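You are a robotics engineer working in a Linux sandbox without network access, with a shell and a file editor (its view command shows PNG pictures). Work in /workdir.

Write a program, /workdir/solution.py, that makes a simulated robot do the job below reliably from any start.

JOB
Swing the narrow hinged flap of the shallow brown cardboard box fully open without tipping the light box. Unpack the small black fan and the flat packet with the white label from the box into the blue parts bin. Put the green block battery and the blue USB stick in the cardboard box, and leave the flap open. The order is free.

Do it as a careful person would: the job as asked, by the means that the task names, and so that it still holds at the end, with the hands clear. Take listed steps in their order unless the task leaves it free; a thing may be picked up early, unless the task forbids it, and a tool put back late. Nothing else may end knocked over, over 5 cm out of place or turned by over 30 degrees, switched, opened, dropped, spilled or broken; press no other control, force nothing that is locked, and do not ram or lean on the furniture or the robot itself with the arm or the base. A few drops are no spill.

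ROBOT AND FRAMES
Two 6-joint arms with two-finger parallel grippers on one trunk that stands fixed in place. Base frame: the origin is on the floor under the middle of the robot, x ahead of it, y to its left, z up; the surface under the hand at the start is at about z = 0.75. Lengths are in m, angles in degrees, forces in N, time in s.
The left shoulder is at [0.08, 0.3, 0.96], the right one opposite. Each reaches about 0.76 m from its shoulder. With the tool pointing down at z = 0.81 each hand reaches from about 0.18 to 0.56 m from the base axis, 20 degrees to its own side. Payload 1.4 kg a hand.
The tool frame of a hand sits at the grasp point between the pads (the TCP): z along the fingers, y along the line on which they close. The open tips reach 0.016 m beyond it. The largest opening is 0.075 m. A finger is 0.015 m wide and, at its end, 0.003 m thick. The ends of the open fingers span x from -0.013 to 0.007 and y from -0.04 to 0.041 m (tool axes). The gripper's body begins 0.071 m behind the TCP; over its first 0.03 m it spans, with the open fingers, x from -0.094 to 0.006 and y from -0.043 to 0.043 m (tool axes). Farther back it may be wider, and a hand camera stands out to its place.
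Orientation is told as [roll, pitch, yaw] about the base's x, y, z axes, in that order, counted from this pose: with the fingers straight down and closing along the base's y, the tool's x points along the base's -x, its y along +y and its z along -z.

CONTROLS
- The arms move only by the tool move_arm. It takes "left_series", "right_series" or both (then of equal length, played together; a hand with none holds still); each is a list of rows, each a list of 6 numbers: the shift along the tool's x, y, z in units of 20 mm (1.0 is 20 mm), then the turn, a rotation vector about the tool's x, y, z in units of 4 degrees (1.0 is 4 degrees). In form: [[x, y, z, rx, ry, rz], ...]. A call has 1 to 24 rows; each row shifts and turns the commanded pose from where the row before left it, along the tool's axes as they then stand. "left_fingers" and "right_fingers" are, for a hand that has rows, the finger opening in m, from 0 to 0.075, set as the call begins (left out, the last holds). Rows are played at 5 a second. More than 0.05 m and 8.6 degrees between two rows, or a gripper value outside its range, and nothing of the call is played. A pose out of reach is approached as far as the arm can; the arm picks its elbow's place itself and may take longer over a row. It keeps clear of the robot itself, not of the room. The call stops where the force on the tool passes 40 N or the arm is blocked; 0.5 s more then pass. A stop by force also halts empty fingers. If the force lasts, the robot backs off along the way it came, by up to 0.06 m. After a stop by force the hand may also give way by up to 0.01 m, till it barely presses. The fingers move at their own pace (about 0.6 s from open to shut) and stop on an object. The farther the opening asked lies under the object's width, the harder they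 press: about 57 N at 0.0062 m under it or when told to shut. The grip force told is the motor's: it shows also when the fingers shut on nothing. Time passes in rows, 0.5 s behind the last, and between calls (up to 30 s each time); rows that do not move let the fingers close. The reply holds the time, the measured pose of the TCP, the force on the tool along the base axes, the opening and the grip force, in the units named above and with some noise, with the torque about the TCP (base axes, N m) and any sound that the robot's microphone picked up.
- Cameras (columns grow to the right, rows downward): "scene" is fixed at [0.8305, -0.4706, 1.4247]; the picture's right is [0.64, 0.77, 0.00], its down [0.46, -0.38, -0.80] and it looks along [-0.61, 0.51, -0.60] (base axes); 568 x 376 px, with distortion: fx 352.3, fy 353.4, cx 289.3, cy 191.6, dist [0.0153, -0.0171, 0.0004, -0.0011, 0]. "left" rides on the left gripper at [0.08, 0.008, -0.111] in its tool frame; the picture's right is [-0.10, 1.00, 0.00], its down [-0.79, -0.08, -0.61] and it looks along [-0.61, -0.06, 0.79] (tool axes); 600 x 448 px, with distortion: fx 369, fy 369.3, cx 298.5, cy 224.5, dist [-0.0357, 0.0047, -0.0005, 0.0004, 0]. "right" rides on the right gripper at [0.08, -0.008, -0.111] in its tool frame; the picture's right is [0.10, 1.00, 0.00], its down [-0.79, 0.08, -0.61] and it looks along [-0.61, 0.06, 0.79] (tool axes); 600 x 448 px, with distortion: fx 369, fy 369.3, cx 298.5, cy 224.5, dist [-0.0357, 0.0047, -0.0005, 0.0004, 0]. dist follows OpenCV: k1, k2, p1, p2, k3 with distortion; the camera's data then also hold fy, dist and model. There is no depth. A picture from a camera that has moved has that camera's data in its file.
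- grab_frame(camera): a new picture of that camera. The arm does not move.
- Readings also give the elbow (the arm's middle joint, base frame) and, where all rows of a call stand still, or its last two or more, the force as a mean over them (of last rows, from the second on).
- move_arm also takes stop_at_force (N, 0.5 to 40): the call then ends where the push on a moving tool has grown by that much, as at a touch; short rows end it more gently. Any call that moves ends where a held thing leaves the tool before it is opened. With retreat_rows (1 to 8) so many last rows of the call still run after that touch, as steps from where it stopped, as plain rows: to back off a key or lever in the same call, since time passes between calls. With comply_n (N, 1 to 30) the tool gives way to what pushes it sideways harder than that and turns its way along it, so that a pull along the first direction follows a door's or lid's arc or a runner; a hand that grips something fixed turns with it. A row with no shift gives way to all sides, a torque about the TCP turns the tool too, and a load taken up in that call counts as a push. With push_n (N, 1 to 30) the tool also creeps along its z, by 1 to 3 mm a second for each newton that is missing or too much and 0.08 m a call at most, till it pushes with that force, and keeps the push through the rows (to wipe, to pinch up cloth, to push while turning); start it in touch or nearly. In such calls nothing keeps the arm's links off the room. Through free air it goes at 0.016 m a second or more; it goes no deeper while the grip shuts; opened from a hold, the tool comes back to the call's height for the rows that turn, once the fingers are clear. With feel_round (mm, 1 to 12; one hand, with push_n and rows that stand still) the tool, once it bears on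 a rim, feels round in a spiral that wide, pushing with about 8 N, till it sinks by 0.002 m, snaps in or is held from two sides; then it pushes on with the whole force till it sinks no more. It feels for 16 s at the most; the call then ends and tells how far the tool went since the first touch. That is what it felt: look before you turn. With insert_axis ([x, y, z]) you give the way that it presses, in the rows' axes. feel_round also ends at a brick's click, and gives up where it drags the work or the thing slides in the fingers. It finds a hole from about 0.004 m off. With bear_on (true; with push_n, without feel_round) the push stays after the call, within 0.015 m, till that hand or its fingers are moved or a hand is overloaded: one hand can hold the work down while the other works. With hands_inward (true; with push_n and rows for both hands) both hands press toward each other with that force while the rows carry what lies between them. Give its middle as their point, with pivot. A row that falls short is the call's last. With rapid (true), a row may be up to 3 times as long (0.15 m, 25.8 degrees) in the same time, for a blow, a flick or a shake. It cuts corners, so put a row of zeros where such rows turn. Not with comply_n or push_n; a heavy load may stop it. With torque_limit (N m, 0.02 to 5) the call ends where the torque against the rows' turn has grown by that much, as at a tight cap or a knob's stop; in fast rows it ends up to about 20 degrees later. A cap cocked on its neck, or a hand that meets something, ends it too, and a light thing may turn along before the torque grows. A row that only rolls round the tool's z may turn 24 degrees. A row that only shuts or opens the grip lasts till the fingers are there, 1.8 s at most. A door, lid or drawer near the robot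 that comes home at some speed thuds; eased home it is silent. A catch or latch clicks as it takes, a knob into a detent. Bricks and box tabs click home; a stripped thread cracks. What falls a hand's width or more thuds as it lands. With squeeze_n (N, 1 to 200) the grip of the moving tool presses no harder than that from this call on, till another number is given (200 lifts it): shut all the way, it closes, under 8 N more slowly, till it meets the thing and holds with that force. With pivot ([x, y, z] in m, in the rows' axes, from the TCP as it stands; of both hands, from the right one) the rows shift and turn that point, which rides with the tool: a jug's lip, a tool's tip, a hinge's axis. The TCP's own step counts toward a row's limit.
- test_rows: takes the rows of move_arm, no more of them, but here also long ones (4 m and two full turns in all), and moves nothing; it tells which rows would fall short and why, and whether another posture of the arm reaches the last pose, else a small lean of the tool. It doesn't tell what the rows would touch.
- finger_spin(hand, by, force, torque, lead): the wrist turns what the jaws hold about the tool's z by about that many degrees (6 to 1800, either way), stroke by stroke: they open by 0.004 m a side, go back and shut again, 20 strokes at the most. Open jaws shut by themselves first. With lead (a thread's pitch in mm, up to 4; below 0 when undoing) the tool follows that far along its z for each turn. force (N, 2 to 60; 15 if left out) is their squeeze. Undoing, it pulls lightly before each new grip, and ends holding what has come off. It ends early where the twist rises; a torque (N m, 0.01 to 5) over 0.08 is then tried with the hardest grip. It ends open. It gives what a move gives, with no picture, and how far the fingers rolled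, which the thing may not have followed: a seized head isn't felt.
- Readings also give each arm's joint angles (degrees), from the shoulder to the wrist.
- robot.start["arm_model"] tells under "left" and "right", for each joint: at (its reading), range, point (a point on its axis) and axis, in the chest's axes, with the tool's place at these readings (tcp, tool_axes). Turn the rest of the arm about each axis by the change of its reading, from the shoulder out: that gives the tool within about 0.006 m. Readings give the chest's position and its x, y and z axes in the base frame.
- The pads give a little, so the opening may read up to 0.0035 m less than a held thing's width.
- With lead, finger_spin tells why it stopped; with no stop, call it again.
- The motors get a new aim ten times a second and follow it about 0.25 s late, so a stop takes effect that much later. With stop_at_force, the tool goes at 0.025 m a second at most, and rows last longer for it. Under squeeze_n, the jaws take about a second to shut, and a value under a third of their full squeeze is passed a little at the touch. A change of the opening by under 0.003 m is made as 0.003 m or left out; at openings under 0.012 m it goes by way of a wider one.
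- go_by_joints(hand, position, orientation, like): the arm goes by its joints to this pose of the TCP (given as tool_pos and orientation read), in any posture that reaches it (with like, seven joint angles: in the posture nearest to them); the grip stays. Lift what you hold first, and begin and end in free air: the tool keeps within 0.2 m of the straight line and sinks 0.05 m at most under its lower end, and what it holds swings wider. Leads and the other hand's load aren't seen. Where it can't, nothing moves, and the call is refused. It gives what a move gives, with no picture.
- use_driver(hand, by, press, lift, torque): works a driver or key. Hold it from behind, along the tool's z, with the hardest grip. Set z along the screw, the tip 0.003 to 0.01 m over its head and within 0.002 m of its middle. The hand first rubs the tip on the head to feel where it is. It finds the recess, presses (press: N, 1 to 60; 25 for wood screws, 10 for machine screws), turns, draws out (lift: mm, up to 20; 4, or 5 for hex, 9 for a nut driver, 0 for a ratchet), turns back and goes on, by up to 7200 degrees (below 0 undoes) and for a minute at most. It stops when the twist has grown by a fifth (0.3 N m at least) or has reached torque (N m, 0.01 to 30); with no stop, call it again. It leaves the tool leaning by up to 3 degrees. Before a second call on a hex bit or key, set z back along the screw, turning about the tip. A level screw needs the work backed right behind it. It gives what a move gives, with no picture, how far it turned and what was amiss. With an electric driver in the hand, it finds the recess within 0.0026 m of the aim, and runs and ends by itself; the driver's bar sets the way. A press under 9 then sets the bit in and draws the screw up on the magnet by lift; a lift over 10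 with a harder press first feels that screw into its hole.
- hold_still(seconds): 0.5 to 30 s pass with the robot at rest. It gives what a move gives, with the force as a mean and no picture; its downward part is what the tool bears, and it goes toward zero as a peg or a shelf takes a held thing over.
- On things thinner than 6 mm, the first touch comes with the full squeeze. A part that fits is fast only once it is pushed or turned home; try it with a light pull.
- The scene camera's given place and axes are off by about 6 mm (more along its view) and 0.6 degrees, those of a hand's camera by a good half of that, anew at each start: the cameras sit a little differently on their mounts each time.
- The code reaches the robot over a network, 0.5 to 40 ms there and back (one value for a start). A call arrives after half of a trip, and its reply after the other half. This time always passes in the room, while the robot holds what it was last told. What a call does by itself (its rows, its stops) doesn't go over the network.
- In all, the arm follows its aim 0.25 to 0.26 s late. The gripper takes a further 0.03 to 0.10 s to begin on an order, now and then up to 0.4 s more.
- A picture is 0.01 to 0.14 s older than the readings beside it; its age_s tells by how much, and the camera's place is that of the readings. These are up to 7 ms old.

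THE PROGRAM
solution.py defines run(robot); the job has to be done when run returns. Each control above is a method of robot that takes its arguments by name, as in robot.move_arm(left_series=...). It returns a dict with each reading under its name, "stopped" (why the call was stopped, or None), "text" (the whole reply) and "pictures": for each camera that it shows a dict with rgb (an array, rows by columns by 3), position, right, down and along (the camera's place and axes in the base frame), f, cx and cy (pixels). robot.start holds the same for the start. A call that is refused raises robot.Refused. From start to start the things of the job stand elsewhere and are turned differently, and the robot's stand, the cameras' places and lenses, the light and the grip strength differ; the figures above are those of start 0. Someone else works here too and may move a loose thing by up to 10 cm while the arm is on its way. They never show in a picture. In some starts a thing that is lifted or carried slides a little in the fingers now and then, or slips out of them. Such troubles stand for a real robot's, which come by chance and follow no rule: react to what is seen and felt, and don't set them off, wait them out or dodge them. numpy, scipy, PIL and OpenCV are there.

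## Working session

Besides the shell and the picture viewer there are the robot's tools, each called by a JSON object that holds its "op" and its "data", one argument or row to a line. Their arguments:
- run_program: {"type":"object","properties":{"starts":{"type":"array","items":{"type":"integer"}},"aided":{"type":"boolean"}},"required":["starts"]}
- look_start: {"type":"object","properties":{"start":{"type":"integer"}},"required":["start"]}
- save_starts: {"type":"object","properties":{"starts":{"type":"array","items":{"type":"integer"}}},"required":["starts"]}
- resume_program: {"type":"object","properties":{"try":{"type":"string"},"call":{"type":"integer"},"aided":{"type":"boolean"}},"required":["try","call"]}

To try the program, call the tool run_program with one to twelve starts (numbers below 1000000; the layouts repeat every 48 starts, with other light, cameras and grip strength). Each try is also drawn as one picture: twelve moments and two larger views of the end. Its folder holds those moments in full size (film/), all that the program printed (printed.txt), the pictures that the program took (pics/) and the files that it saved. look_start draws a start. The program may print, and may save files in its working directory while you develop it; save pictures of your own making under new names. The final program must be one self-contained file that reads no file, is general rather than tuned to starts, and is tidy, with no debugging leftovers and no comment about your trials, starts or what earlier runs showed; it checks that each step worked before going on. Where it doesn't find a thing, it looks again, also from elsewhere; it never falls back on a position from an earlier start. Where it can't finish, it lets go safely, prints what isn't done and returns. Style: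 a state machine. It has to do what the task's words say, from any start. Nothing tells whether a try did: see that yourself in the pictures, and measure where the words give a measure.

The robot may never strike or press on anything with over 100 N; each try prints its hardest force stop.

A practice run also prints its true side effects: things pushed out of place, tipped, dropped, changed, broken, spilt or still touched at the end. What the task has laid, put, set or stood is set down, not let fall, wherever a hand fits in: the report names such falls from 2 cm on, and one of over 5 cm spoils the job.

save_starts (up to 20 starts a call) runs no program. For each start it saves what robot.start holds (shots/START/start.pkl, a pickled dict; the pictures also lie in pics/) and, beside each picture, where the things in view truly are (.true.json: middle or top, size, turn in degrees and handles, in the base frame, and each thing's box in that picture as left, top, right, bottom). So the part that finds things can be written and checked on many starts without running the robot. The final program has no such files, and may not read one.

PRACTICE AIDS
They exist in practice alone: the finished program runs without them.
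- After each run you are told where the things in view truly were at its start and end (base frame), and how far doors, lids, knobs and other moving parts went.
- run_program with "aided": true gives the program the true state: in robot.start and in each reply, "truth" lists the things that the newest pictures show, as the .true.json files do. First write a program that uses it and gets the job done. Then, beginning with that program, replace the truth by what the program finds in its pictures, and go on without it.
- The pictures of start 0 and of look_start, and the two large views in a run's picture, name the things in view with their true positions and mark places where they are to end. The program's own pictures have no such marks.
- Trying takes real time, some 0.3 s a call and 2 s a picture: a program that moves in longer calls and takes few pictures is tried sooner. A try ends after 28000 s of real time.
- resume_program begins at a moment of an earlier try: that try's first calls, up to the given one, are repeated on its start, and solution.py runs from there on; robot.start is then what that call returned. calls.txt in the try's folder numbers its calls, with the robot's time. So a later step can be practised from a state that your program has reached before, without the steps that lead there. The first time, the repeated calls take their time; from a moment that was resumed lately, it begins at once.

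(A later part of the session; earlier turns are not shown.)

```bash
cd /workdir && cat src/h_job.py
```

```text
# ---------------------------------------------------------------- the job

SQUEEZE = 30            # N
GUARD = 15              # N: a push of this much ends a move among the things
ATTEMPTS = 5            # failures allowed for each part of the job
RELAY = 8.0             # the cost of handing an item over by way of the bench


class Job:
    """The state machine: each state is a method that returns the next one."""

    def __init__(self, robot):
        self.robot = robot
        self.left, self.right = Hand(robot, "left"), Hand(robot, "right")
        self.bench = Bench()
        self.random = np.random.default_rng(0)
        self.tones = {"scene": [], "left": [], "right": []}
        self.scene_pose = None
        self.surveyed = False
        self.failures = dict.fromkeys(["survey", "flap", *ITEMS], 0)
        self.task = "survey"
        self.grasp = self.goal = self.release = None
        self.inspections = 0

    def run(self):
        state = self.survey
        while state:
            try:
                state = state()
            except (Trouble, self.robot.Refused) as trouble:
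                print(f"{self.task}: {trouble}")
                self.failures[self.task] += 1
                state = self.recover if self.failures[self.task] < 2 * ATTEMPTS else self.leave

    # ------------------------------------------------------------ looking

    def toned(self, view):
        """Give a view the bench's colour, as its camera has seen it so far."""
        tones, wood = self.tones[view.camera], woody(view) & view.usable
        if wood.mean() > 0.03:
            tones.append(np.median(view.log[wood], 0))
        view.bench = np.median(tones or [np.log([190, 155, 115])], 0).astype(np.float32)
        return view

    def overview(self):
        view = View(self.robot.grab_frame(camera="scene")["pictures"]["scene"], "scene")
        view.position, view.axes = self.scene_pose or view.told
        for hand in (self.left, self.right):
            for block in hand.blocks():
                view.usable &= ~view.silhouette(block.corners())
        return self.toned(view)

    def look(self, hand):
        return self.toned(hand.picture())

    def look_at(self, point, hand=None, distance=0.3, unlike=()):
        """A picture of a point by this hand, or by the nearest that can; None if there is no such view."""
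        for hand in [hand] if hand else sorted((self.left, self.right), key=lambda one: norm(one.base - point)):
            angles = plan_view(hand, point, distance, self.bench.obstacles(), self.random, unlike)
            if angles is not None:
                self.park(self.other(hand))
                self.travel(hand, angles)
                return self.look(hand)
        return None

    def watch(self, *but):
        """Notice from the scene camera whether something has been moved meanwhile."""
        view = self.overview()
        for name, last in list(self.bench.things.items()):
            if name not in but:
                block, score = self.bench.search(name, [view], last)
                if score > SURE[name] + 0.1 and norm(block.centre - last.centre) > 0.02:
                    self.bench.things[name] = block

    def find(self, name):
        """Look for a thing where it was, where the scene camera sees it, and then all over the bench."""
        bench = self.bench
        places = [bench.things[name].centre] if name in bench.things else []
        for hand in (self.left, self.right):
            self.park(hand)
        hint, score = bench.search(name, [self.overview()], None)
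        places.insert(int(score < SURE[name]), hint.centre)
        places += [bench.things[other].centre for other in WALLS if other in bench.things]
        places += list(combinations([0.33, 0.5], [-0.35, -0.17, 0.0, 0.17, 0.35], [TABLE]))
        for place in places:
            view = self.look_at(place)
            if view and bench.locate(name, [view], anywhere=True):
                return
        bench.things.pop(name, None)
        raise Trouble(f"the {name} is nowhere to be seen")

    # ------------------------------------------------------------ moving

    def other(self, hand):
        return self.left if hand is self.right else self.right

    def move(self, hand, path, step=0.04, **options):
        stopped = hand.follow(path, step, **options)
        if stopped:
            raise Trouble(f"the {hand.name} hand was stopped: {stopped}")

    def travel(self, hand, angles):
        if np.abs(angles - hand.now).max() > rad(1):
            path, gaps = plan_route(hand, angles, self.bench.obstacles() + self.other(hand).blocks(), self.random)
            self.move(hand, path, np.clip(gaps + 0.005, 0.012, 0.04))

    def park(self, hand):
        axes = spin(rad(25 if hand is self.left else 10))
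        rest = hand.angles(hand.base + axes @ [0.25, 0, 0], axes @ DOWN)
        if np.abs(rest - hand.now).max() > rad(8):
            self.travel(hand, rest)

    def rise(self, hand, height):
        """Straight up to this height."""
        position, axes = hand.pose(hand.now)
        if position[2] < height:
            way = np.linspace(position, [*position[:2], height], 8)[1:]
            path = hand.leaning(way, np.array([axes] * len(way)))
            hand.follow(path[hand.slack(path) > 0], 0.015)

    def lower(self, hand, path):
        """The last steps down to a hold, feeling for anything in the way."""
        for steps in (path[LOW - 1:0:-1], path[:1]):
            stopped = hand.follow(steps, 0.012, stop_at_force=GUARD)
            if stopped:
                return stopped
            hand.settle(steps[-1])
        return None

    # ------------------------------------------------------------ states

    def survey(self):
        """Find the box in the scene picture, and take the hands out of the way."""
        bench = self.bench
        self.rise(self.left, 0.95)
        view = self.overview()
        bench.locate("packet", [view])
        packet = bench.things.pop("packet", None)
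        box, score = find_box([view], packet and packet.centre, 0.08)
        if score < 0.25:
            box, score = max((box, score), find_box([view]), key=lambda fit: fit[1])
        if score < 0.2:
            raise Trouble("the box is not in the scene picture")
        bench.things["box"] = box
        bench.mark_backdrop()
        bench.locate("bin", [view], doubt=0.1)
        for hand in (self.left, self.right):
            self.park(hand)
        view = self.overview()
        for name in ("bin", "battery", "stick"):
            bench.locate(name, [view], anywhere=True, doubt=0.1)
        return self.calibrate

    def calibrate(self):
        """Look over the bench from many postures, and learn from that where the hands truly are."""
        bench, hands = self.bench, (self.right, self.left)
        box = bench.things["box"]
        between = box.world([0, 0.19, -0.015])
        bin_, battery, stick = (bench.things[name].centre if name in bench.things else between
                                for name in ("bin", "battery", "stick"))
        sights = ([box.centre, between, box.centre, battery, box.centre, stick, box.centre],
                  [bin_, between, bin_, stick, bin_, battery, between])
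        views = []
        for hand, points in zip(hands, sights):
            for point in points:
                unlike = [view.angles for view in views if view.camera == hand.name]
                views += filter(None, [self.look_at(point, hand, 0.36 if point is bin_ else 0.31, unlike)])
            self.park(hand)
        scene = self.overview()
        for hand in hands:
            hand.mount = hand.told_mount
            seat_camera(hand, [view for view in views if view.camera == hand.name])
        if not Calibration(hands, [scene] + views).run(box):
            raise Trouble("too few points agree between the pictures")
        self.scene_pose = scene.position, scene.axes
        box, score = find_box([view for view in views if view.camera == "right"], box.centre)
        if score < SURE["box"]:
            raise Trouble("the box is not where the scene picture showed it")
        bench.things["box"] = box
        bench.mark_backdrop()
        bench.things["fan"] = box.part([0, 0, 0], [0, 0, 0])
        for name in ("bin", *ITEMS):
            if not bench.locate(name, views, anywhere=True, doubt=0.15 * (name == "fan")):
                bench.things.pop(name, None)
        for view in views:
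            bench.note_clutter(view)
        self.surveyed = True
        return self.choose

    def undone(self):
        return ["flap"] * (self.bench.flap < FLAP_OPEN - rad(15)) + [
            name for name in ITEMS if not self.bench.stowed(name)]

    def choose(self):
        """Take up the first open task among those that have failed least; the flap goes first."""
        tasks = [task for task in self.undone() if self.failures[task] < ATTEMPTS]
        if not tasks:
            return self.inspect
        self.task = "flap" if "flap" in tasks else min(tasks, key=self.failures.get)
        return self.open_flap if self.task == "flap" else self.approach

    def open_flap(self):
        bench, hand = self.bench, self.right
        self.park(self.left)
        path, _ = plan_flap(hand, bench, self.left.blocks())
        if path is None:
            raise Trouble("the flap is out of reach")
        hand.fingers(0.0, squeeze_n=SQUEEZE)
        self.travel(hand, path[0])
        self.move(hand, path[1:3], 0.02)
        hand.settle(path[2])
        self.move(hand, path[3:5], 0.008, stop_at_force=GUARD)
        hand.settle(path[4])
        self.move(hand, path[5:18], 0.006)
        hand.settle(path[17])
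        self.move(hand, path[18:], 0.02)
        bench.flap = FLAP_OPEN
        hand.fingers(OPEN)
        view = self.look_at(bench.things["box"].centre, hand)
        for name in ("box", "fan", "packet"):
            bench.locate(name, [view])
        return self.choose

    def plan(self):
        """Settle which hand takes the item, how, and whether to its container or to the other hand."""
        name, options = self.task, []
        for goal, extra in ((GOALS[name], 0.0), (None, RELAY)):
            for hand in (self.right, self.left):
                if min([cost for cost, _, _ in options], default=np.inf) > extra + 2:
                    grasp, cost = plan_transfer(hand, self.bench, name, goal, self.other(hand))
                    options.append((cost + extra, grasp, goal))
        _, self.grasp, self.goal = min(options, key=lambda option: option[0])
        if self.grasp is None:
            raise Trouble("no hand can take it where it lies")

    def correct_grasp(self, doubt):
        """Look at the item and fit the grasp to it; False if it has been moved, or is gone."""
        name, old, bench = self.task, self.grasp, self.bench
        view = self.look(old.hand)
        if not bench.locate(name, [view], doubt=doubt):
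            self.rise(old.hand, 0.93)
            self.find(name)
            return False
        bench.note_clutter(view)
        grasps = plan_grasps(old.hand, bench, name, self.other(old.hand).blocks())
        self.grasp = min(grasps, key=lambda new: new.cost + 25 * norm(new.path[0] - old.path[0]), default=old)
        return bool(grasps) and norm(self.grasp.path[0] - old.path[0]) < rad(15) and norm(
            self.grasp.item.centre - old.item.centre) < 0.02

    def approach(self):
        """Bring a hand over the item, looking from above and again from close by."""
        for name in (self.task, GOALS[self.task]):
            if name not in self.bench.things:
                self.find(name)
        for _ in range(4):
            if self.bench.stowed(self.task):
                return self.choose
            for hand in (self.left, self.right):
                self.rise(hand, 0.87)
            self.plan()
            hand = self.grasp.hand
            self.park(self.other(hand))
            hand.fingers(self.grasp.opening)
            self.travel(hand, self.grasp.path[-1])
            self.watch(self.task)
            if self.correct_grasp(0.0):
                self.move(hand, self.grasp.path[:LOW - 1:-1], 0.02, **{f"{hand.name}_fingers": self.grasp.opening})
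                hand.settle(self.grasp.path[LOW])
                if self.correct_grasp(0.1):
                    return self.pick
        raise Trouble("it does not stay where it was seen")

    def gripping(self, hand):
        return -0.007 < hand.width - np.abs(hand.held.axes[1]) @ hand.held.size < 0.005

    def pick(self):
        grasp, hand = self.grasp, self.grasp.hand
        hand.settle(grasp.path[LOW])
        stopped = self.lower(hand, grasp.path)
        if stopped and hand.miss(grasp.path[0]) > 0.005:
            raise Trouble(f"the fingers met something on the way down: {stopped}")
        hand.fingers(0.0, squeeze_n=SQUEEZE)
        position, axes = hand.pose(hand.now)
        hand.held = replace(grasp.held, centre=axes.T @ (grasp.item.centre - position) * [1, 0, 1])
        if not self.gripping(hand):
            hand.held = None
            hand.fingers(grasp.opening)
            raise Trouble("the fingers missed it")
        del self.bench.things[self.task]
        self.move(hand, grasp.path[1:], 0.015)
        return self.carry

    def carry(self):
        """Bring the item over its place, and make sure of that place."""
        hand, bench, goal = self.grasp.hand, self.bench, self.goal
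        for looks in range(4):
            if not self.gripping(hand):
                raise Trouble("it slipped out of the fingers")
            self.release = plan_release(hand, bench, self.task, self.grasp.item.size, hand.held, goal, self.other(hand))
            if self.release is None:
                raise Trouble("there is no room to set it down")
            if looks and hand.miss(self.release.path[-1]) < 0.02:
                return self.place
            self.travel(hand, self.release.path[-1])
            self.watch()
            view = self.look(hand)
            if goal:
                bench.locate(goal, [view, self.overview()])
            bench.note_clutter(view)
        raise Trouble("its place does not stay where it was seen")

    def place(self):
        release, hand, name = self.release, self.release.hand, self.task
        self.travel(hand, release.path[-1])
        hand.settle(release.path[-1], 0.002)
        self.move(hand, release.path[-2:LOW - 1:-1], 0.012)
        hand.settle(release.path[LOW])
        stopped = self.lower(hand, release.path)
        if not self.gripping(hand):
            raise Trouble("it slipped out of the fingers")
        if stopped and hand.miss(release.path[0]) > 0.015:
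            raise Trouble(f"it met something on the way down: {stopped}")
        hand.fingers(release.opening)
        hand.held = None
        self.bench.things[name] = release.item
        self.move(hand, release.path[1:], 0.015)
        hand.fingers(OPEN)
        if not self.bench.locate(name, [self.look(hand)]):
            self.find(name)
        return self.choose if self.bench.stowed(name) else self.approach

    def recover(self):
        """Get clear after trouble, and go on with what is in the hand, or look again."""
        for hand in (self.left, self.right):
            hand.play([hand.now])
            if hand.held and not self.gripping(hand):
                hand.held = None
            self.rise(hand, 0.93)
            if hand.held:
                if self.failures[self.task] >= ATTEMPTS:
                    self.goal = None
                return self.carry
            hand.fingers(OPEN)
        if not self.surveyed:
            return self.survey if self.failures["survey"] < ATTEMPTS else self.leave
        return self.choose

    def inspect(self):
        """Look into both containers once more, and take up again whatever is amiss."""
        bench = self.bench
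        self.inspections += 1
        for container in WALLS:
            view = container in bench.things and self.look_at(bench.things[container].centre)
            for name in [container] + [name for name in ITEMS if GOALS[name] == container]:
                if view and not bench.locate(name, [view]) and name in ITEMS:
                    bench.things.pop(name, None)
        again = any(self.failures[task] < ATTEMPTS for task in self.undone())
        return self.choose if again and self.inspections < 4 else self.leave

    def leave(self):
        for hand in (self.left, self.right):
            try:
                self.park(hand)
            except (Trouble, self.robot.Refused) as trouble:
                print(f"the {hand.name} hand stays where it is: {trouble}")
        undone = self.undone()
        print("not done: " + ", ".join(undone) if undone else "done")


def run(robot):
    Job(robot).run()
```

```bash
cd /workdir && cat src/a_geometry.py src/b_view.py src/c_calibration.py
```

```text
import itertools
from dataclasses import dataclass, replace

import cv2
import numpy as np
from scipy import ndimage, optimize, sparse
from scipy.sparse.csgraph import connected_components
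from scipy.spatial.transform import Rotation

TABLE = 0.75                    # height of the bench top
OPEN = 0.075                    # largest finger opening
TIP = 0.016                     # the fingertips reach this far beyond the TCP
UP = np.array([0.0, 0.0, 1.0])
DOWN = np.diag([-1.0, 1.0, -1.0])       # tool axes at roll = pitch = yaw = 0
rad = np.radians


class Trouble(Exception):
    """A step did not work out; the state machine decides what follows."""


# ---------------------------------------------------------------- geometry

def turn(vector):
    """Rotation matrices of one or many rotation vectors."""
    vector = np.asarray(vector, float)
    return Rotation.from_rotvec(vector.reshape(-1, 3)).as_matrix().reshape(vector.shape + (3,))


def spin(yaw):
    """Rotation matrices about the vertical."""
    return turn(np.multiply.outer(yaw, UP))


def rotvec(matrix):
    return Rotation.from_matrix(matrix).as_rotvec()


def apply(matrix, vector):
    """Matrix times vector, over any leading axes."""
    return (matrix @ np.asarray(vector, float)[..., None])[..., 0]


def norm(vector):
    return np.linalg.norm(vector, axis=-1)


def combinations(*axes):
    """All combinations of the values, one in a row."""
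    return np.stack(np.meshgrid(*axes, indexing="ij"), -1).reshape(-1, len(axes)).astype(float)


CUBE = combinations([-0.5, 0.5], [-0.5, 0.5], [-0.5, 0.5])


@dataclass
class Block:
    """A cuboid: its middle, its axes (as columns) and its edge lengths."""
    centre: np.ndarray
    axes: np.ndarray
    size: np.ndarray

    @classmethod
    def upright(cls, xy, yaw, size, foot=TABLE):
        return cls(np.array([xy[0], xy[1], foot + size[2] / 2]), spin(yaw), np.array(size, float))

    @property
    def yaw(self):
        return np.arctan2(self.axes[1, 0], self.axes[0, 0])

    @property
    def foot(self):
        return self.centre[2] - self.size[2] / 2

    def world(self, local):
        return np.asarray(local, float) @ self.axes.T + self.centre

    def local(self, world):
        return (np.asarray(world, float) - self.centre) @ self.axes

    def corners(self):
        return self.world(CUBE * self.size)

    def part(self, centre, size, axes=np.eye(3)):
        """A block given in this block's own frame."""
        return Block(self.world(centre), self.axes @ axes, np.array(size, float))

    def grown(self, by):
        return replace(self, size=self.size + 2 * np.asarray(by))

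    def distance(self, points):
        """Distance of points from the surface, negative inside."""
        beyond = np.abs(self.local(points)) - self.size / 2
        return norm(np.maximum(beyond, 0)) + np.minimum(beyond.max(-1), 0)

    def covers(self, points, margin=0.0):
        """Whether points lie over the block's footprint."""
        return (np.abs(self.local(points)[..., :2]) <= self.size[:2] / 2 + margin).all(-1)


class Arm:
    """Kinematics of one arm, with the corrections that calibration finds.

    Angles: heading, shoulder, elbow, wrist pitch, wrist side, roll.
    """

    def __init__(self, name, model, chest):
        self.name = name
        real = [0, 1, 3, 4, 5, 6]
        point = np.array(model["point"])[real] + chest
        axis = np.array(model["axis"])[real]
        wrist = point[5] + axis[5] * ((point[4] - point[5]) @ axis[5])
        upper, fore = point[2] - point[1], point[3] - point[2]
        self.base = np.array([point[0, 0], point[0, 1], point[1, 2]])
        self.lengths = [norm(point[1] - self.base), norm(upper), norm(fore), norm(wrist - point[3])]
        self.wrist = np.array(model["tool_axes"]) @ (wrist - model["tcp"] - chest)
        bend = rad(model["at"][3]) - np.arccos(upper @ fore / norm(upper) / norm(fore))
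        side = np.sign(axis[0, 2])
        span = rad(np.array(model["range"])[real]) - np.array([0, 0, bend, -bend, np.pi / 2, 0])[:, None]
        self.low, self.high = np.sort(span * np.array([side, 1, 1, 1, -side, side])[:, None]).T.copy()
        self.low[2] = rad(12)           # stay off the stretched elbow
        self.zero = np.zeros(6)         # true angles less the read ones
        self.shift = np.zeros(3)        # true place of the shoulder less the nominal one
        self.mount = None               # camera position and axes in the tool frame

    def chain(self, angles):
        """TCP, tool axes and the joints' places (shoulder, elbow, two of the wrist), uncorrected."""
        heading, shoulder, elbow, pitch, side, roll = np.moveaxis(angles, -1, 0)[..., None]
        ahead = np.concatenate([np.cos(heading), np.sin(heading), 0 * heading], -1)
        joints, place = [], self.base
        slopes = [np.pi / 2, shoulder, shoulder + elbow, shoulder + elbow + pitch]
        for length, slope in zip(self.lengths, slopes):
            link = np.sin(slope) * ahead + np.cos(slope) * UP
            place = place + length * link
            joints.append(place)
        z = np.cos(side) * link + np.sin(side) * np.cross(UP, ahead)
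        x = np.cos(slopes[3]) * ahead - np.sin(slopes[3]) * UP
        x = np.cos(roll) * x + np.sin(roll) * np.cross(z, x)
        axes = np.stack([x, np.cross(z, x), z], -1)
        return place - axes @ self.wrist, axes, np.stack(joints, -2)

    def solve(self, position, axes):
        """Inverse of chain; NaN where the pose is too far."""
        offset, upper, fore, hand = self.lengths
        wrist = position + axes @ self.wrist - self.base
        heading = np.arctan2(wrist[..., 1], wrist[..., 0])
        ahead = np.stack([np.cos(heading), np.sin(heading), 0 * heading], -1)
        x, z = np.broadcast_arrays(axes[..., 0], axes[..., 2], ahead)[:2]
        slope = np.arctan2((z * ahead).sum(-1), z[..., 2]) % (2 * np.pi)
        side = np.arcsin(np.clip((z * np.cross(UP, ahead)).sum(-1), -1, 1))
        out = norm(wrist[..., :2]) - offset - hand * np.sin(slope)
        rise = wrist[..., 2] - hand * np.cos(slope)
        cosine = (out ** 2 + rise ** 2 - upper ** 2 - fore ** 2) / (2 * upper * fore)
        elbow = np.arccos(np.where(np.abs(cosine) <= 1, cosine, np.nan))
        shoulder = np.arctan2(out, rise) - np.arctan2(fore * np.sin(elbow), upper + fore * np.cos(elbow))
        level = np.cos(slope)[..., None] * ahead - np.sin(slope)[..., None] * UP
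        roll = np.arctan2((x * np.cross(z, level)).sum(-1), (x * level).sum(-1))
        return np.stack([heading, shoulder, elbow, slope - shoulder - elbow, side, roll], -1)

    def pose(self, angles):
        """True TCP and tool axes at these read angles."""
        position, axes, _ = self.chain(angles + self.zero)
        return position + self.shift, axes

    def angles(self, position, axes):
        """Read angles at which the tool truly has this pose."""
        return self.solve(position - self.shift, axes) - self.zero

    def slack(self, angles):
        """How far the joints stay from their ends; negative when out of reach."""
        return np.nan_to_num(np.minimum(angles - self.low, self.high - angles).min(-1), nan=-1.0)

    def camera(self, angles):
        position, axes = self.pose(angles)
        return position + axes @ self.mount[0], axes @ self.mount[1]


def finger_outline(opening, side):
    """Corners of one finger in the tool frame."""
    corners = np.array([[0.006, 0.0, TIP], [0.006, 0.003, TIP], [-0.006, 0.0, TIP], [-0.006, 0.003, TIP],
                        [0.006, 0.0, -0.066], [0.006, 0.025, -0.066], [0.006, 0.025, -0.052],
                        [-0.094, 0.0, -0.066], [-0.094, 0.025, -0.066], [-0.094, 0.0, -0.052]])
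    return (corners + [0, opening / 2, 0]) * [1, side, 1]


# ---------------------------------------------------------------- pictures

class View:
    """An undistorted picture and the pose of its camera."""

    def __init__(self, picture, camera, angles=None, opening=OPEN):
        self.camera, self.angles, self.opening = camera, angles, opening
        self.lens = np.array([[picture["f"], 0, picture["cx"]],
                              [0, picture.get("fy", picture["f"]), picture["cy"]], [0, 0, 1]], float)
        raw = np.ascontiguousarray(picture["rgb"], np.uint8)
        self.shape = raw.shape[:2]
        maps = cv2.initUndistortRectifyMap(self.lens, np.array(picture.get("dist", np.zeros(5)), float), None,
                                           self.lens, self.shape[::-1], cv2.CV_32FC1)
        self.rgb = cv2.remap(raw, *maps, cv2.INTER_CUBIC, borderMode=cv2.BORDER_REPLICATE)
        self.position = np.array(picture["position"], float)
        self.axes = turn(rotvec(np.array([picture[key] for key in ("right", "down", "along")]).T))
        self.told = self.position, self.axes
        self.usable = np.pad(np.ones(np.array(self.shape) - 6, bool), 3)
        self.log = np.log(cv2.GaussianBlur(self.rgb.astype(np.float32), (0, 0), 0.7) + 6)
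        self.bench = None               # the bench's colour in this camera, as logarithms
        self.features, self.maps = None, {}

    def project(self, points):
        seen = (np.asarray(points, float) - self.position) @ self.axes @ self.lens.T
        return seen[..., :2] / np.maximum(seen[..., 2:], 1e-3)

    def ground(self, pixels, height):
        """Where the rays of these pixels meet a level plane."""
        pixels = np.asarray(pixels, float)
        rays = np.concatenate([pixels, np.ones_like(pixels[..., :1])], -1) @ (self.axes @ np.linalg.inv(self.lens)).T
        return self.position + rays * (height - self.position[2]) / np.minimum(rays[..., 2:], -1e-3)

    def silhouette(self, points, margin=0):
        """The pixels that the convex hull of these points covers."""
        mask = np.zeros(self.shape, np.uint8)
        hull = cv2.convexHull(np.round(np.clip(self.project(points), -3000, 3000) * 16).astype(np.int32))
        cv2.fillConvexPoly(mask, hull, 1, cv2.LINE_8, 4)
        if margin:
            cv2.polylines(mask, [hull], True, 1, 2 * margin, cv2.LINE_8, 4)
        return mask > 0

    def hide_gripper(self, position, axes, held):
        plate = Block(np.array([-0.044, 0, -0.077]), np.eye(3), np.array([0.1, self.opening + 0.05, 0.026]))
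        parts = [finger_outline(self.opening, -1), finger_outline(self.opening, 1), plate.corners()]
        for part in parts + ([held.grown(0.004).corners()] if held else []):
            self.usable &= ~self.silhouette(position + part @ axes.T, 10)


class Grid:
    """A level raster on which pictures are seen from straight above."""

    def __init__(self, low, high, step):
        self.low, self.step = np.array(low[:2], float), step
        self.size = tuple(int(n) for n in np.ceil((np.array(high[:2]) - self.low) / step) + 1)

    def warp(self, view, image, height):
        plane = np.array([[self.step, 0, self.low[0]], [0, self.step, self.low[1]], [0, 0, height]])
        plane[:, 2] -= view.position
        return cv2.warpPerspective(image, view.lens @ view.axes.T @ plane, self.size,
                                   flags=cv2.INTER_LINEAR | cv2.WARP_INVERSE_MAP)

    def world(self, pixels, height):
        xy = self.low + np.asarray(pixels, float) * self.step
        return np.concatenate([xy, np.full_like(xy[..., :1], height)], -1)

    def pixel(self, points):
        return (np.asarray(points)[..., :2] - self.low) / self.step

    def points(self, height):
        return self.world(np.stack(np.meshgrid(*map(np.arange, self.size)), -1), height)


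def lookup(image, pixels, outside=0.0):
    """Interpolated values of an image at (column, row) places."""
    return ndimage.map_coordinates(image, [pixels[..., 1], pixels[..., 0]], order=1, cval=outside, output=np.float32)


def disc(radius):
    return cv2.getStructuringElement(cv2.MORPH_ELLIPSE, (2 * radius + 1,) * 2)


def woody(view):
    """Pixels with the hue of wood or cardboard."""
    red, green, blue = cv2.split(np.log(cv2.GaussianBlur(view.rgb, (0, 0), 1.0) + np.float32(4)))
    return (red - blue > 0.25) & (red - blue < 1.2) & (red - green > 0.05) & (green - blue > 0.1) & (red > 4.4)


# ---------------------------------------------------------------- calibration
# The motors' readings miss the true joint angles by a constant amount. These amounts, the
# cameras' mounts and the scene camera's pose are found from points matched between pictures.

FINGERTIPS = np.array([[0.005, -0.039, TIP], [0.005, 0.039, TIP]])


def seat_camera(arm, views):
    """Correct the hand camera's place by where it sees the open fingertips."""
    place, axes = arm.mount
    lens = views[0].lens

    def expected(origin):
        seen = (FINGERTIPS - origin) @ axes @ lens.T
        return seen[:, :2] / seen[:, 2:]

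    found, zoom, reach = [], 4, 24
    for pixel in expected(place):
        window = np.array([[zoom, 0, zoom * (reach - pixel[0])], [0, zoom, zoom * (reach - pixel[1])]])
        light = np.max([cv2.warpAffine(view.rgb[..., 0], window, (2 * zoom * reach,) * 2) for view in views], 0)
        labels, _ = ndimage.label(light < (np.percentile(light, 3) + np.percentile(light, 70)) / 2)
        rows, columns = np.nonzero(labels == np.bincount(labels[-1], minlength=2)[1:].argmax() + 1)
        if not len(rows) or rows.min() < zoom:
            return False
        found.append(pixel + np.array([columns[rows < rows.min() + 2 * zoom].mean(), rows.min()]) / zoom - reach)
    fit = optimize.least_squares(lambda mm: np.r_[(expected(place + mm / 1000) - found).ravel(), mm / 3], np.zeros(3))
    if np.abs(fit.fun).max() > 4:
        return False
    arm.mount = place + fit.x / 1000, axes
    return True


def describe(view, middle):
    """SIFT points of the picture as seen from above: places, pixels, turns and descriptors."""
    height = TABLE + 0.01
    reach = 0.45 if view.angles is None else 1.5 * (view.position[2] - TABLE)
    middle = middle if view.angles is None else view.position + 0.4 * reach * view.axes[:, 2]
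    grid = Grid(middle - reach, middle + reach, 0.0016 if view.angles is None else 0.0008)
    grey = grid.warp(view, cv2.cvtColor(view.rgb, cv2.COLOR_RGB2GRAY), height)
    mask = cv2.erode(grid.warp(view, view.usable.astype(np.uint8), height), disc(4))
    sift = cv2.SIFT_create(1200, contrastThreshold=0.015, edgeThreshold=8, enable_precise_upscale=True)
    keys, marks = sift.detectAndCompute(grey, mask)
    if marks is None:
        keys, marks = [], np.zeros((0, 128), np.float32)
    places = grid.world(np.reshape([key.pt for key in keys], (-1, 2)), height)
    return places, view.project(places), np.array([key.angle for key in keys]), np.sqrt(marks / marks.sum(1)[:, None])


def match(first, second):
    """Index pairs of the points that two pictures share."""
    (place_a, _, angle_a, mark_a), (place_b, _, angle_b, mark_b) = first.features, second.features
    if min(len(place_a), len(place_b)) < 8:
        return np.zeros((2, 0), int)
    cost = 2 - 2 * mark_a @ mark_b.T
    for axis in range(2):
        cost[np.abs(place_a[:, None, axis] - place_b[:, axis]) > 0.08] = 4
    a, b = np.arange(len(place_a)), cost.argmin(1)
    best, runner_up = np.partition(cost, 1, axis=1)[:, :2].T
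    good = (best < np.minimum(0.6 * runner_up, 0.25)) & (cost.argmin(0)[b] == a)
    good &= np.abs((angle_a - angle_b[b] + 180) % 360 - 180) < 25
    a, b = a[good], b[good]
    if len(a) >= 8:
        _, agree = cv2.findHomography(place_a[a, :2], place_b[b, :2], cv2.RANSAC, 0.007)
        if agree is not None and agree.sum() >= 7:
            return np.array([a, b])[:, agree[:, 0] > 0]
    return np.zeros((2, 0), int)


def track(views):
    """Points shared between the pictures: their places, and the view, point and pixel of each sighting."""
    starts = np.cumsum([0] + [len(view.features[0]) for view in views])
    links = np.hstack([match(views[i], views[j]) + starts[[i, j], None]
                       for i, j in itertools.combinations(range(len(views)), 2)])
    graph = sparse.coo_matrix((np.ones(links.shape[1]), links), shape=(starts[-1],) * 2)
    labels = connected_components(graph, directed=False)[1]
    used = np.unique(links)
    _, first, point = np.unique(labels[used], return_index=True, return_inverse=True)
    places, pixels = (np.vstack([view.features[k] for view in views])[used] for k in (0, 1))
    return places[first], np.searchsorted(starts, used, "right") - 1, point, pixels


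def bench_spots(views, avoid):
    """Spots of the bench top, each at the height at which its grain agrees best between the pictures."""
    places = np.array([view.position for view in views])
    grid = Grid(places.min(0) - 0.16, places.max(0) + 0.2, 0.0012)
    spots = grid.points(TABLE)
    grains, masks = [], []
    for view in views:
        grey = np.log(view.rgb.sum(2, dtype=np.float32) + 10)
        grains.append(np.clip(cv2.GaussianBlur(grey, (0, 0), 1.2) - cv2.GaussianBlur(grey, (0, 0), 4), -0.012, 0.012))
        bare = cv2.erode((woody(view) & view.usable).astype(np.uint8), disc(12))
        near = norm(spots - view.position) < 1.7 * (view.position[2] - TABLE)
        masks.append((grid.warp(view, bare, TABLE) > 0) & near & ~avoid.covers(spots))
    count = np.sum(masks, 0, dtype=np.float32)
    cells = tuple(n // 60 for n in grid.size)

    def mean(image):
        return cv2.resize(image.astype(np.float32), cells, interpolation=cv2.INTER_AREA)

    heights = TABLE + np.arange(-0.021, 0.0211, 0.0015)
    agreement = []
    for height in heights:
        seen = np.array([grid.warp(view, grain, height) * mask for view, grain, mask in zip(views, grains, masks)])
        own = (seen ** 2).sum(0)
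        agreement.append(mean(seen.sum(0) ** 2 - own) / (mean((count - 1) * own) + 1e-9))
    agreement = np.array(agreement)
    weight = mean(count * (count - 1))
    middle = mean(spots * (count * (count - 1))[..., None]) / (weight[..., None] + 1e-9)
    found = []
    for row, column in zip(*np.nonzero(weight > 1.0)):
        curve = agreement[:, row, column]
        k = curve.argmax()
        if 0 < k < len(curve) - 1 and curve[k] > np.median(curve) + 0.1:
            before, peak, after = curve[k - 1:k + 2]
            between = (after - before) / (2 * (2 * peak - before - after) + 1e-9)
            found.append([*middle[row, column, :2], heights[k] + 0.0015 * between])
    return np.reshape(found, (-1, 3))


class Calibration:
    """Bundle adjustment of the arms' and the scene camera's errors."""

    ARM_SPREAD = np.r_[rad([1.5, 1, 1, 2, 2, 5]), [0.002] * 3, rad([0.35] * 3)]     # joints, shoulder, mount
    VIEW_SPREAD = np.r_[[0.0007] * 3, rad([0.12] * 3)]                              # play in the joints
    SCENE_SPREAD = np.r_[[0.01] * 3, rad([1.0] * 3)]

    def __init__(self, arms, views):
        self.arms = [arm for arm in arms if any(view.camera == arm.name for view in views)]
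        self.views = views
        self.mounts = [arm.mount for arm in self.arms]
        self.spread = np.concatenate([self.ARM_SPREAD] * len(self.arms) + [
            self.SCENE_SPREAD if view.angles is None else self.VIEW_SPREAD for view in views])
        self.errors = np.zeros(len(self.spread))        # in units of the spread

    def poses(self, errors):
        """Give the arms these errors, and return the cameras' poses."""
        values = errors * self.spread
        positions, axes = (np.array([view.told[k] for view in self.views]) for k in (0, 1))
        middle = FINGERTIPS.mean(0)
        for k, (arm, (place, view_axes)) in enumerate(zip(self.arms, self.mounts)):
            arm.zero, arm.shift, tilt = np.split(values[12 * k:12 * k + 12], [6, 9])
            arm.mount = middle + turn(tilt) @ (place - middle), turn(tilt) @ view_axes
            own = [i for i, view in enumerate(self.views) if view.camera == arm.name]
            positions[own], axes[own] = arm.camera(np.array([self.views[i].angles for i in own]))
        play = values[12 * len(self.arms):].reshape(-1, 6)
        return positions + play[:, :3], turn(play[:, 3:]) @ axes

    def slopes(self):
        """How the poses change with the errors."""
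        positions, axes = self.poses(self.errors)
        slopes = np.diag(self.spread)[12 * len(self.arms):]
        for k in range(12 * len(self.arms)):
            moved, turned = self.poses(self.errors + 1e-3 * np.eye(len(self.errors))[k])
            slopes[:, k] = np.c_[moved - positions, rotvec(turned @ axes.transpose(0, 2, 1))].ravel() / 1e-3
        return slopes

    def adjust(self, points, seen_by, point, pixels, on_bench, tolerances):
        """Robust Gauss-Newton steps; returns the points and each sighting's miss in pixels."""
        lenses = np.array([view.lens for view in self.views])[seen_by]
        rows = np.arange(2 * len(point)).reshape(-1, 2, 1)

        def blocks(values, index, count):
            width = values.shape[2]
            at = np.broadcast_arrays(rows, (width * index)[:, None, None] + np.arange(width))
            return sparse.csr_matrix((values.ravel(), (at[0].ravel(), at[1].ravel())), (rows.size, width * count))

        for tolerance in tolerances:
            slopes = self.slopes()
            positions, axes = self.poses(self.errors)
            rays = points[point] - positions[seen_by]
            optics = lenses @ axes[seen_by].transpose(0, 2, 1)
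            seen = apply(optics, rays)
            image = seen[:, :2] / seen[:, 2:]
            miss = norm(image - pixels)
            weight = 1.5 / np.sqrt(1 + (miss / tolerance) ** 2)
            by_point = (optics[:, :2] - image[..., None] * optics[:, 2:]) * (weight / seen[:, 2])[:, None, None]
            by_pose = blocks(np.dstack([-by_point, np.cross(by_point, rays[:, None])]), seen_by, len(self.views))
            residual = ((image - pixels) * weight[:, None]).ravel()
            lift = points[:, 2] - TABLE
            pull = np.where(on_bench, 1 / (0.001 ** 2 + (lift / tolerance) ** 2), 0.0)
            own = np.tile(np.eye(3) * 100.0, (len(points), 1, 1))
            own[:, 2, 2] += pull
            np.add.at(own, point, by_point.transpose(0, 2, 1) @ by_point)
            inverse = sparse.bsr_matrix((np.linalg.inv(own), np.arange(len(points)), np.arange(len(points) + 1)))
            by_point = blocks(by_point, point, len(points))
            coupling = by_pose.T @ by_point
            point_slope = by_point.T @ residual + np.outer(pull * lift, UP).ravel()
            normal = slopes.T @ (by_pose.T @ by_pose - coupling @ inverse @ coupling.T).toarray() @ slopes
            slope = slopes.T @ (by_pose.T @ residual - coupling @ (inverse @ point_slope)) + self.errors
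            step = -np.linalg.solve(normal + np.eye(len(normal)), slope)
            self.errors = self.errors + step
            points = points - (inverse @ (point_slope + coupling.T @ (slopes @ step))).reshape(-1, 3)
        for view, position, view_axes in zip(self.views, *self.poses(self.errors)):
            view.position, view.axes = position, view_axes
        return points, miss

    def run(self, box):
        """Calibrate, and tell whether enough points agree."""
        for view in self.views:
            view.features = view.features or describe(view, box.centre)
        points, seen_by, point, pixels = track(self.views)
        if len(points) < 30:
            return False
        tolerances = np.r_[np.geomspace(20, 0.8, 10), 0.8, 0.8]
        points, miss = self.adjust(points, seen_by, point, pixels, np.zeros(len(points), bool), tolerances)
        hands = [k for k, view in enumerate(self.views) if view.angles is not None]
        spots = bench_spots([self.views[k] for k in hands], box.grown(0.035))
        sightings = [(k, len(points) + n, self.views[k].project(spot)) for n, spot in enumerate(spots) for k in hands
                     if lookup(self.views[k].usable, self.views[k].project([spot]))[0] > 0.5]
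        if len(spots) < 3:
            return False
        more = [np.concatenate([old, new]) for old, new in zip((seen_by, point, pixels), zip(*sightings))]
        on_bench = np.arange(len(points) + len(spots)) >= len(points)
        points, miss = self.adjust(np.vstack([points, spots]), *more, on_bench, np.r_[np.geomspace(10, 0.8, 6), 0.8])
        agreeing = np.bincount(more[0][miss < 1.5], minlength=len(self.views))
        self.report = (agreeing, np.median(miss), np.round((points[on_bench, 2] - TABLE) * 1000, 1))
        return all(sum(count >= 20 for count, view in zip(agreeing, self.views) if view.camera == arm.name) >= 4
                   for arm in self.arms)
```

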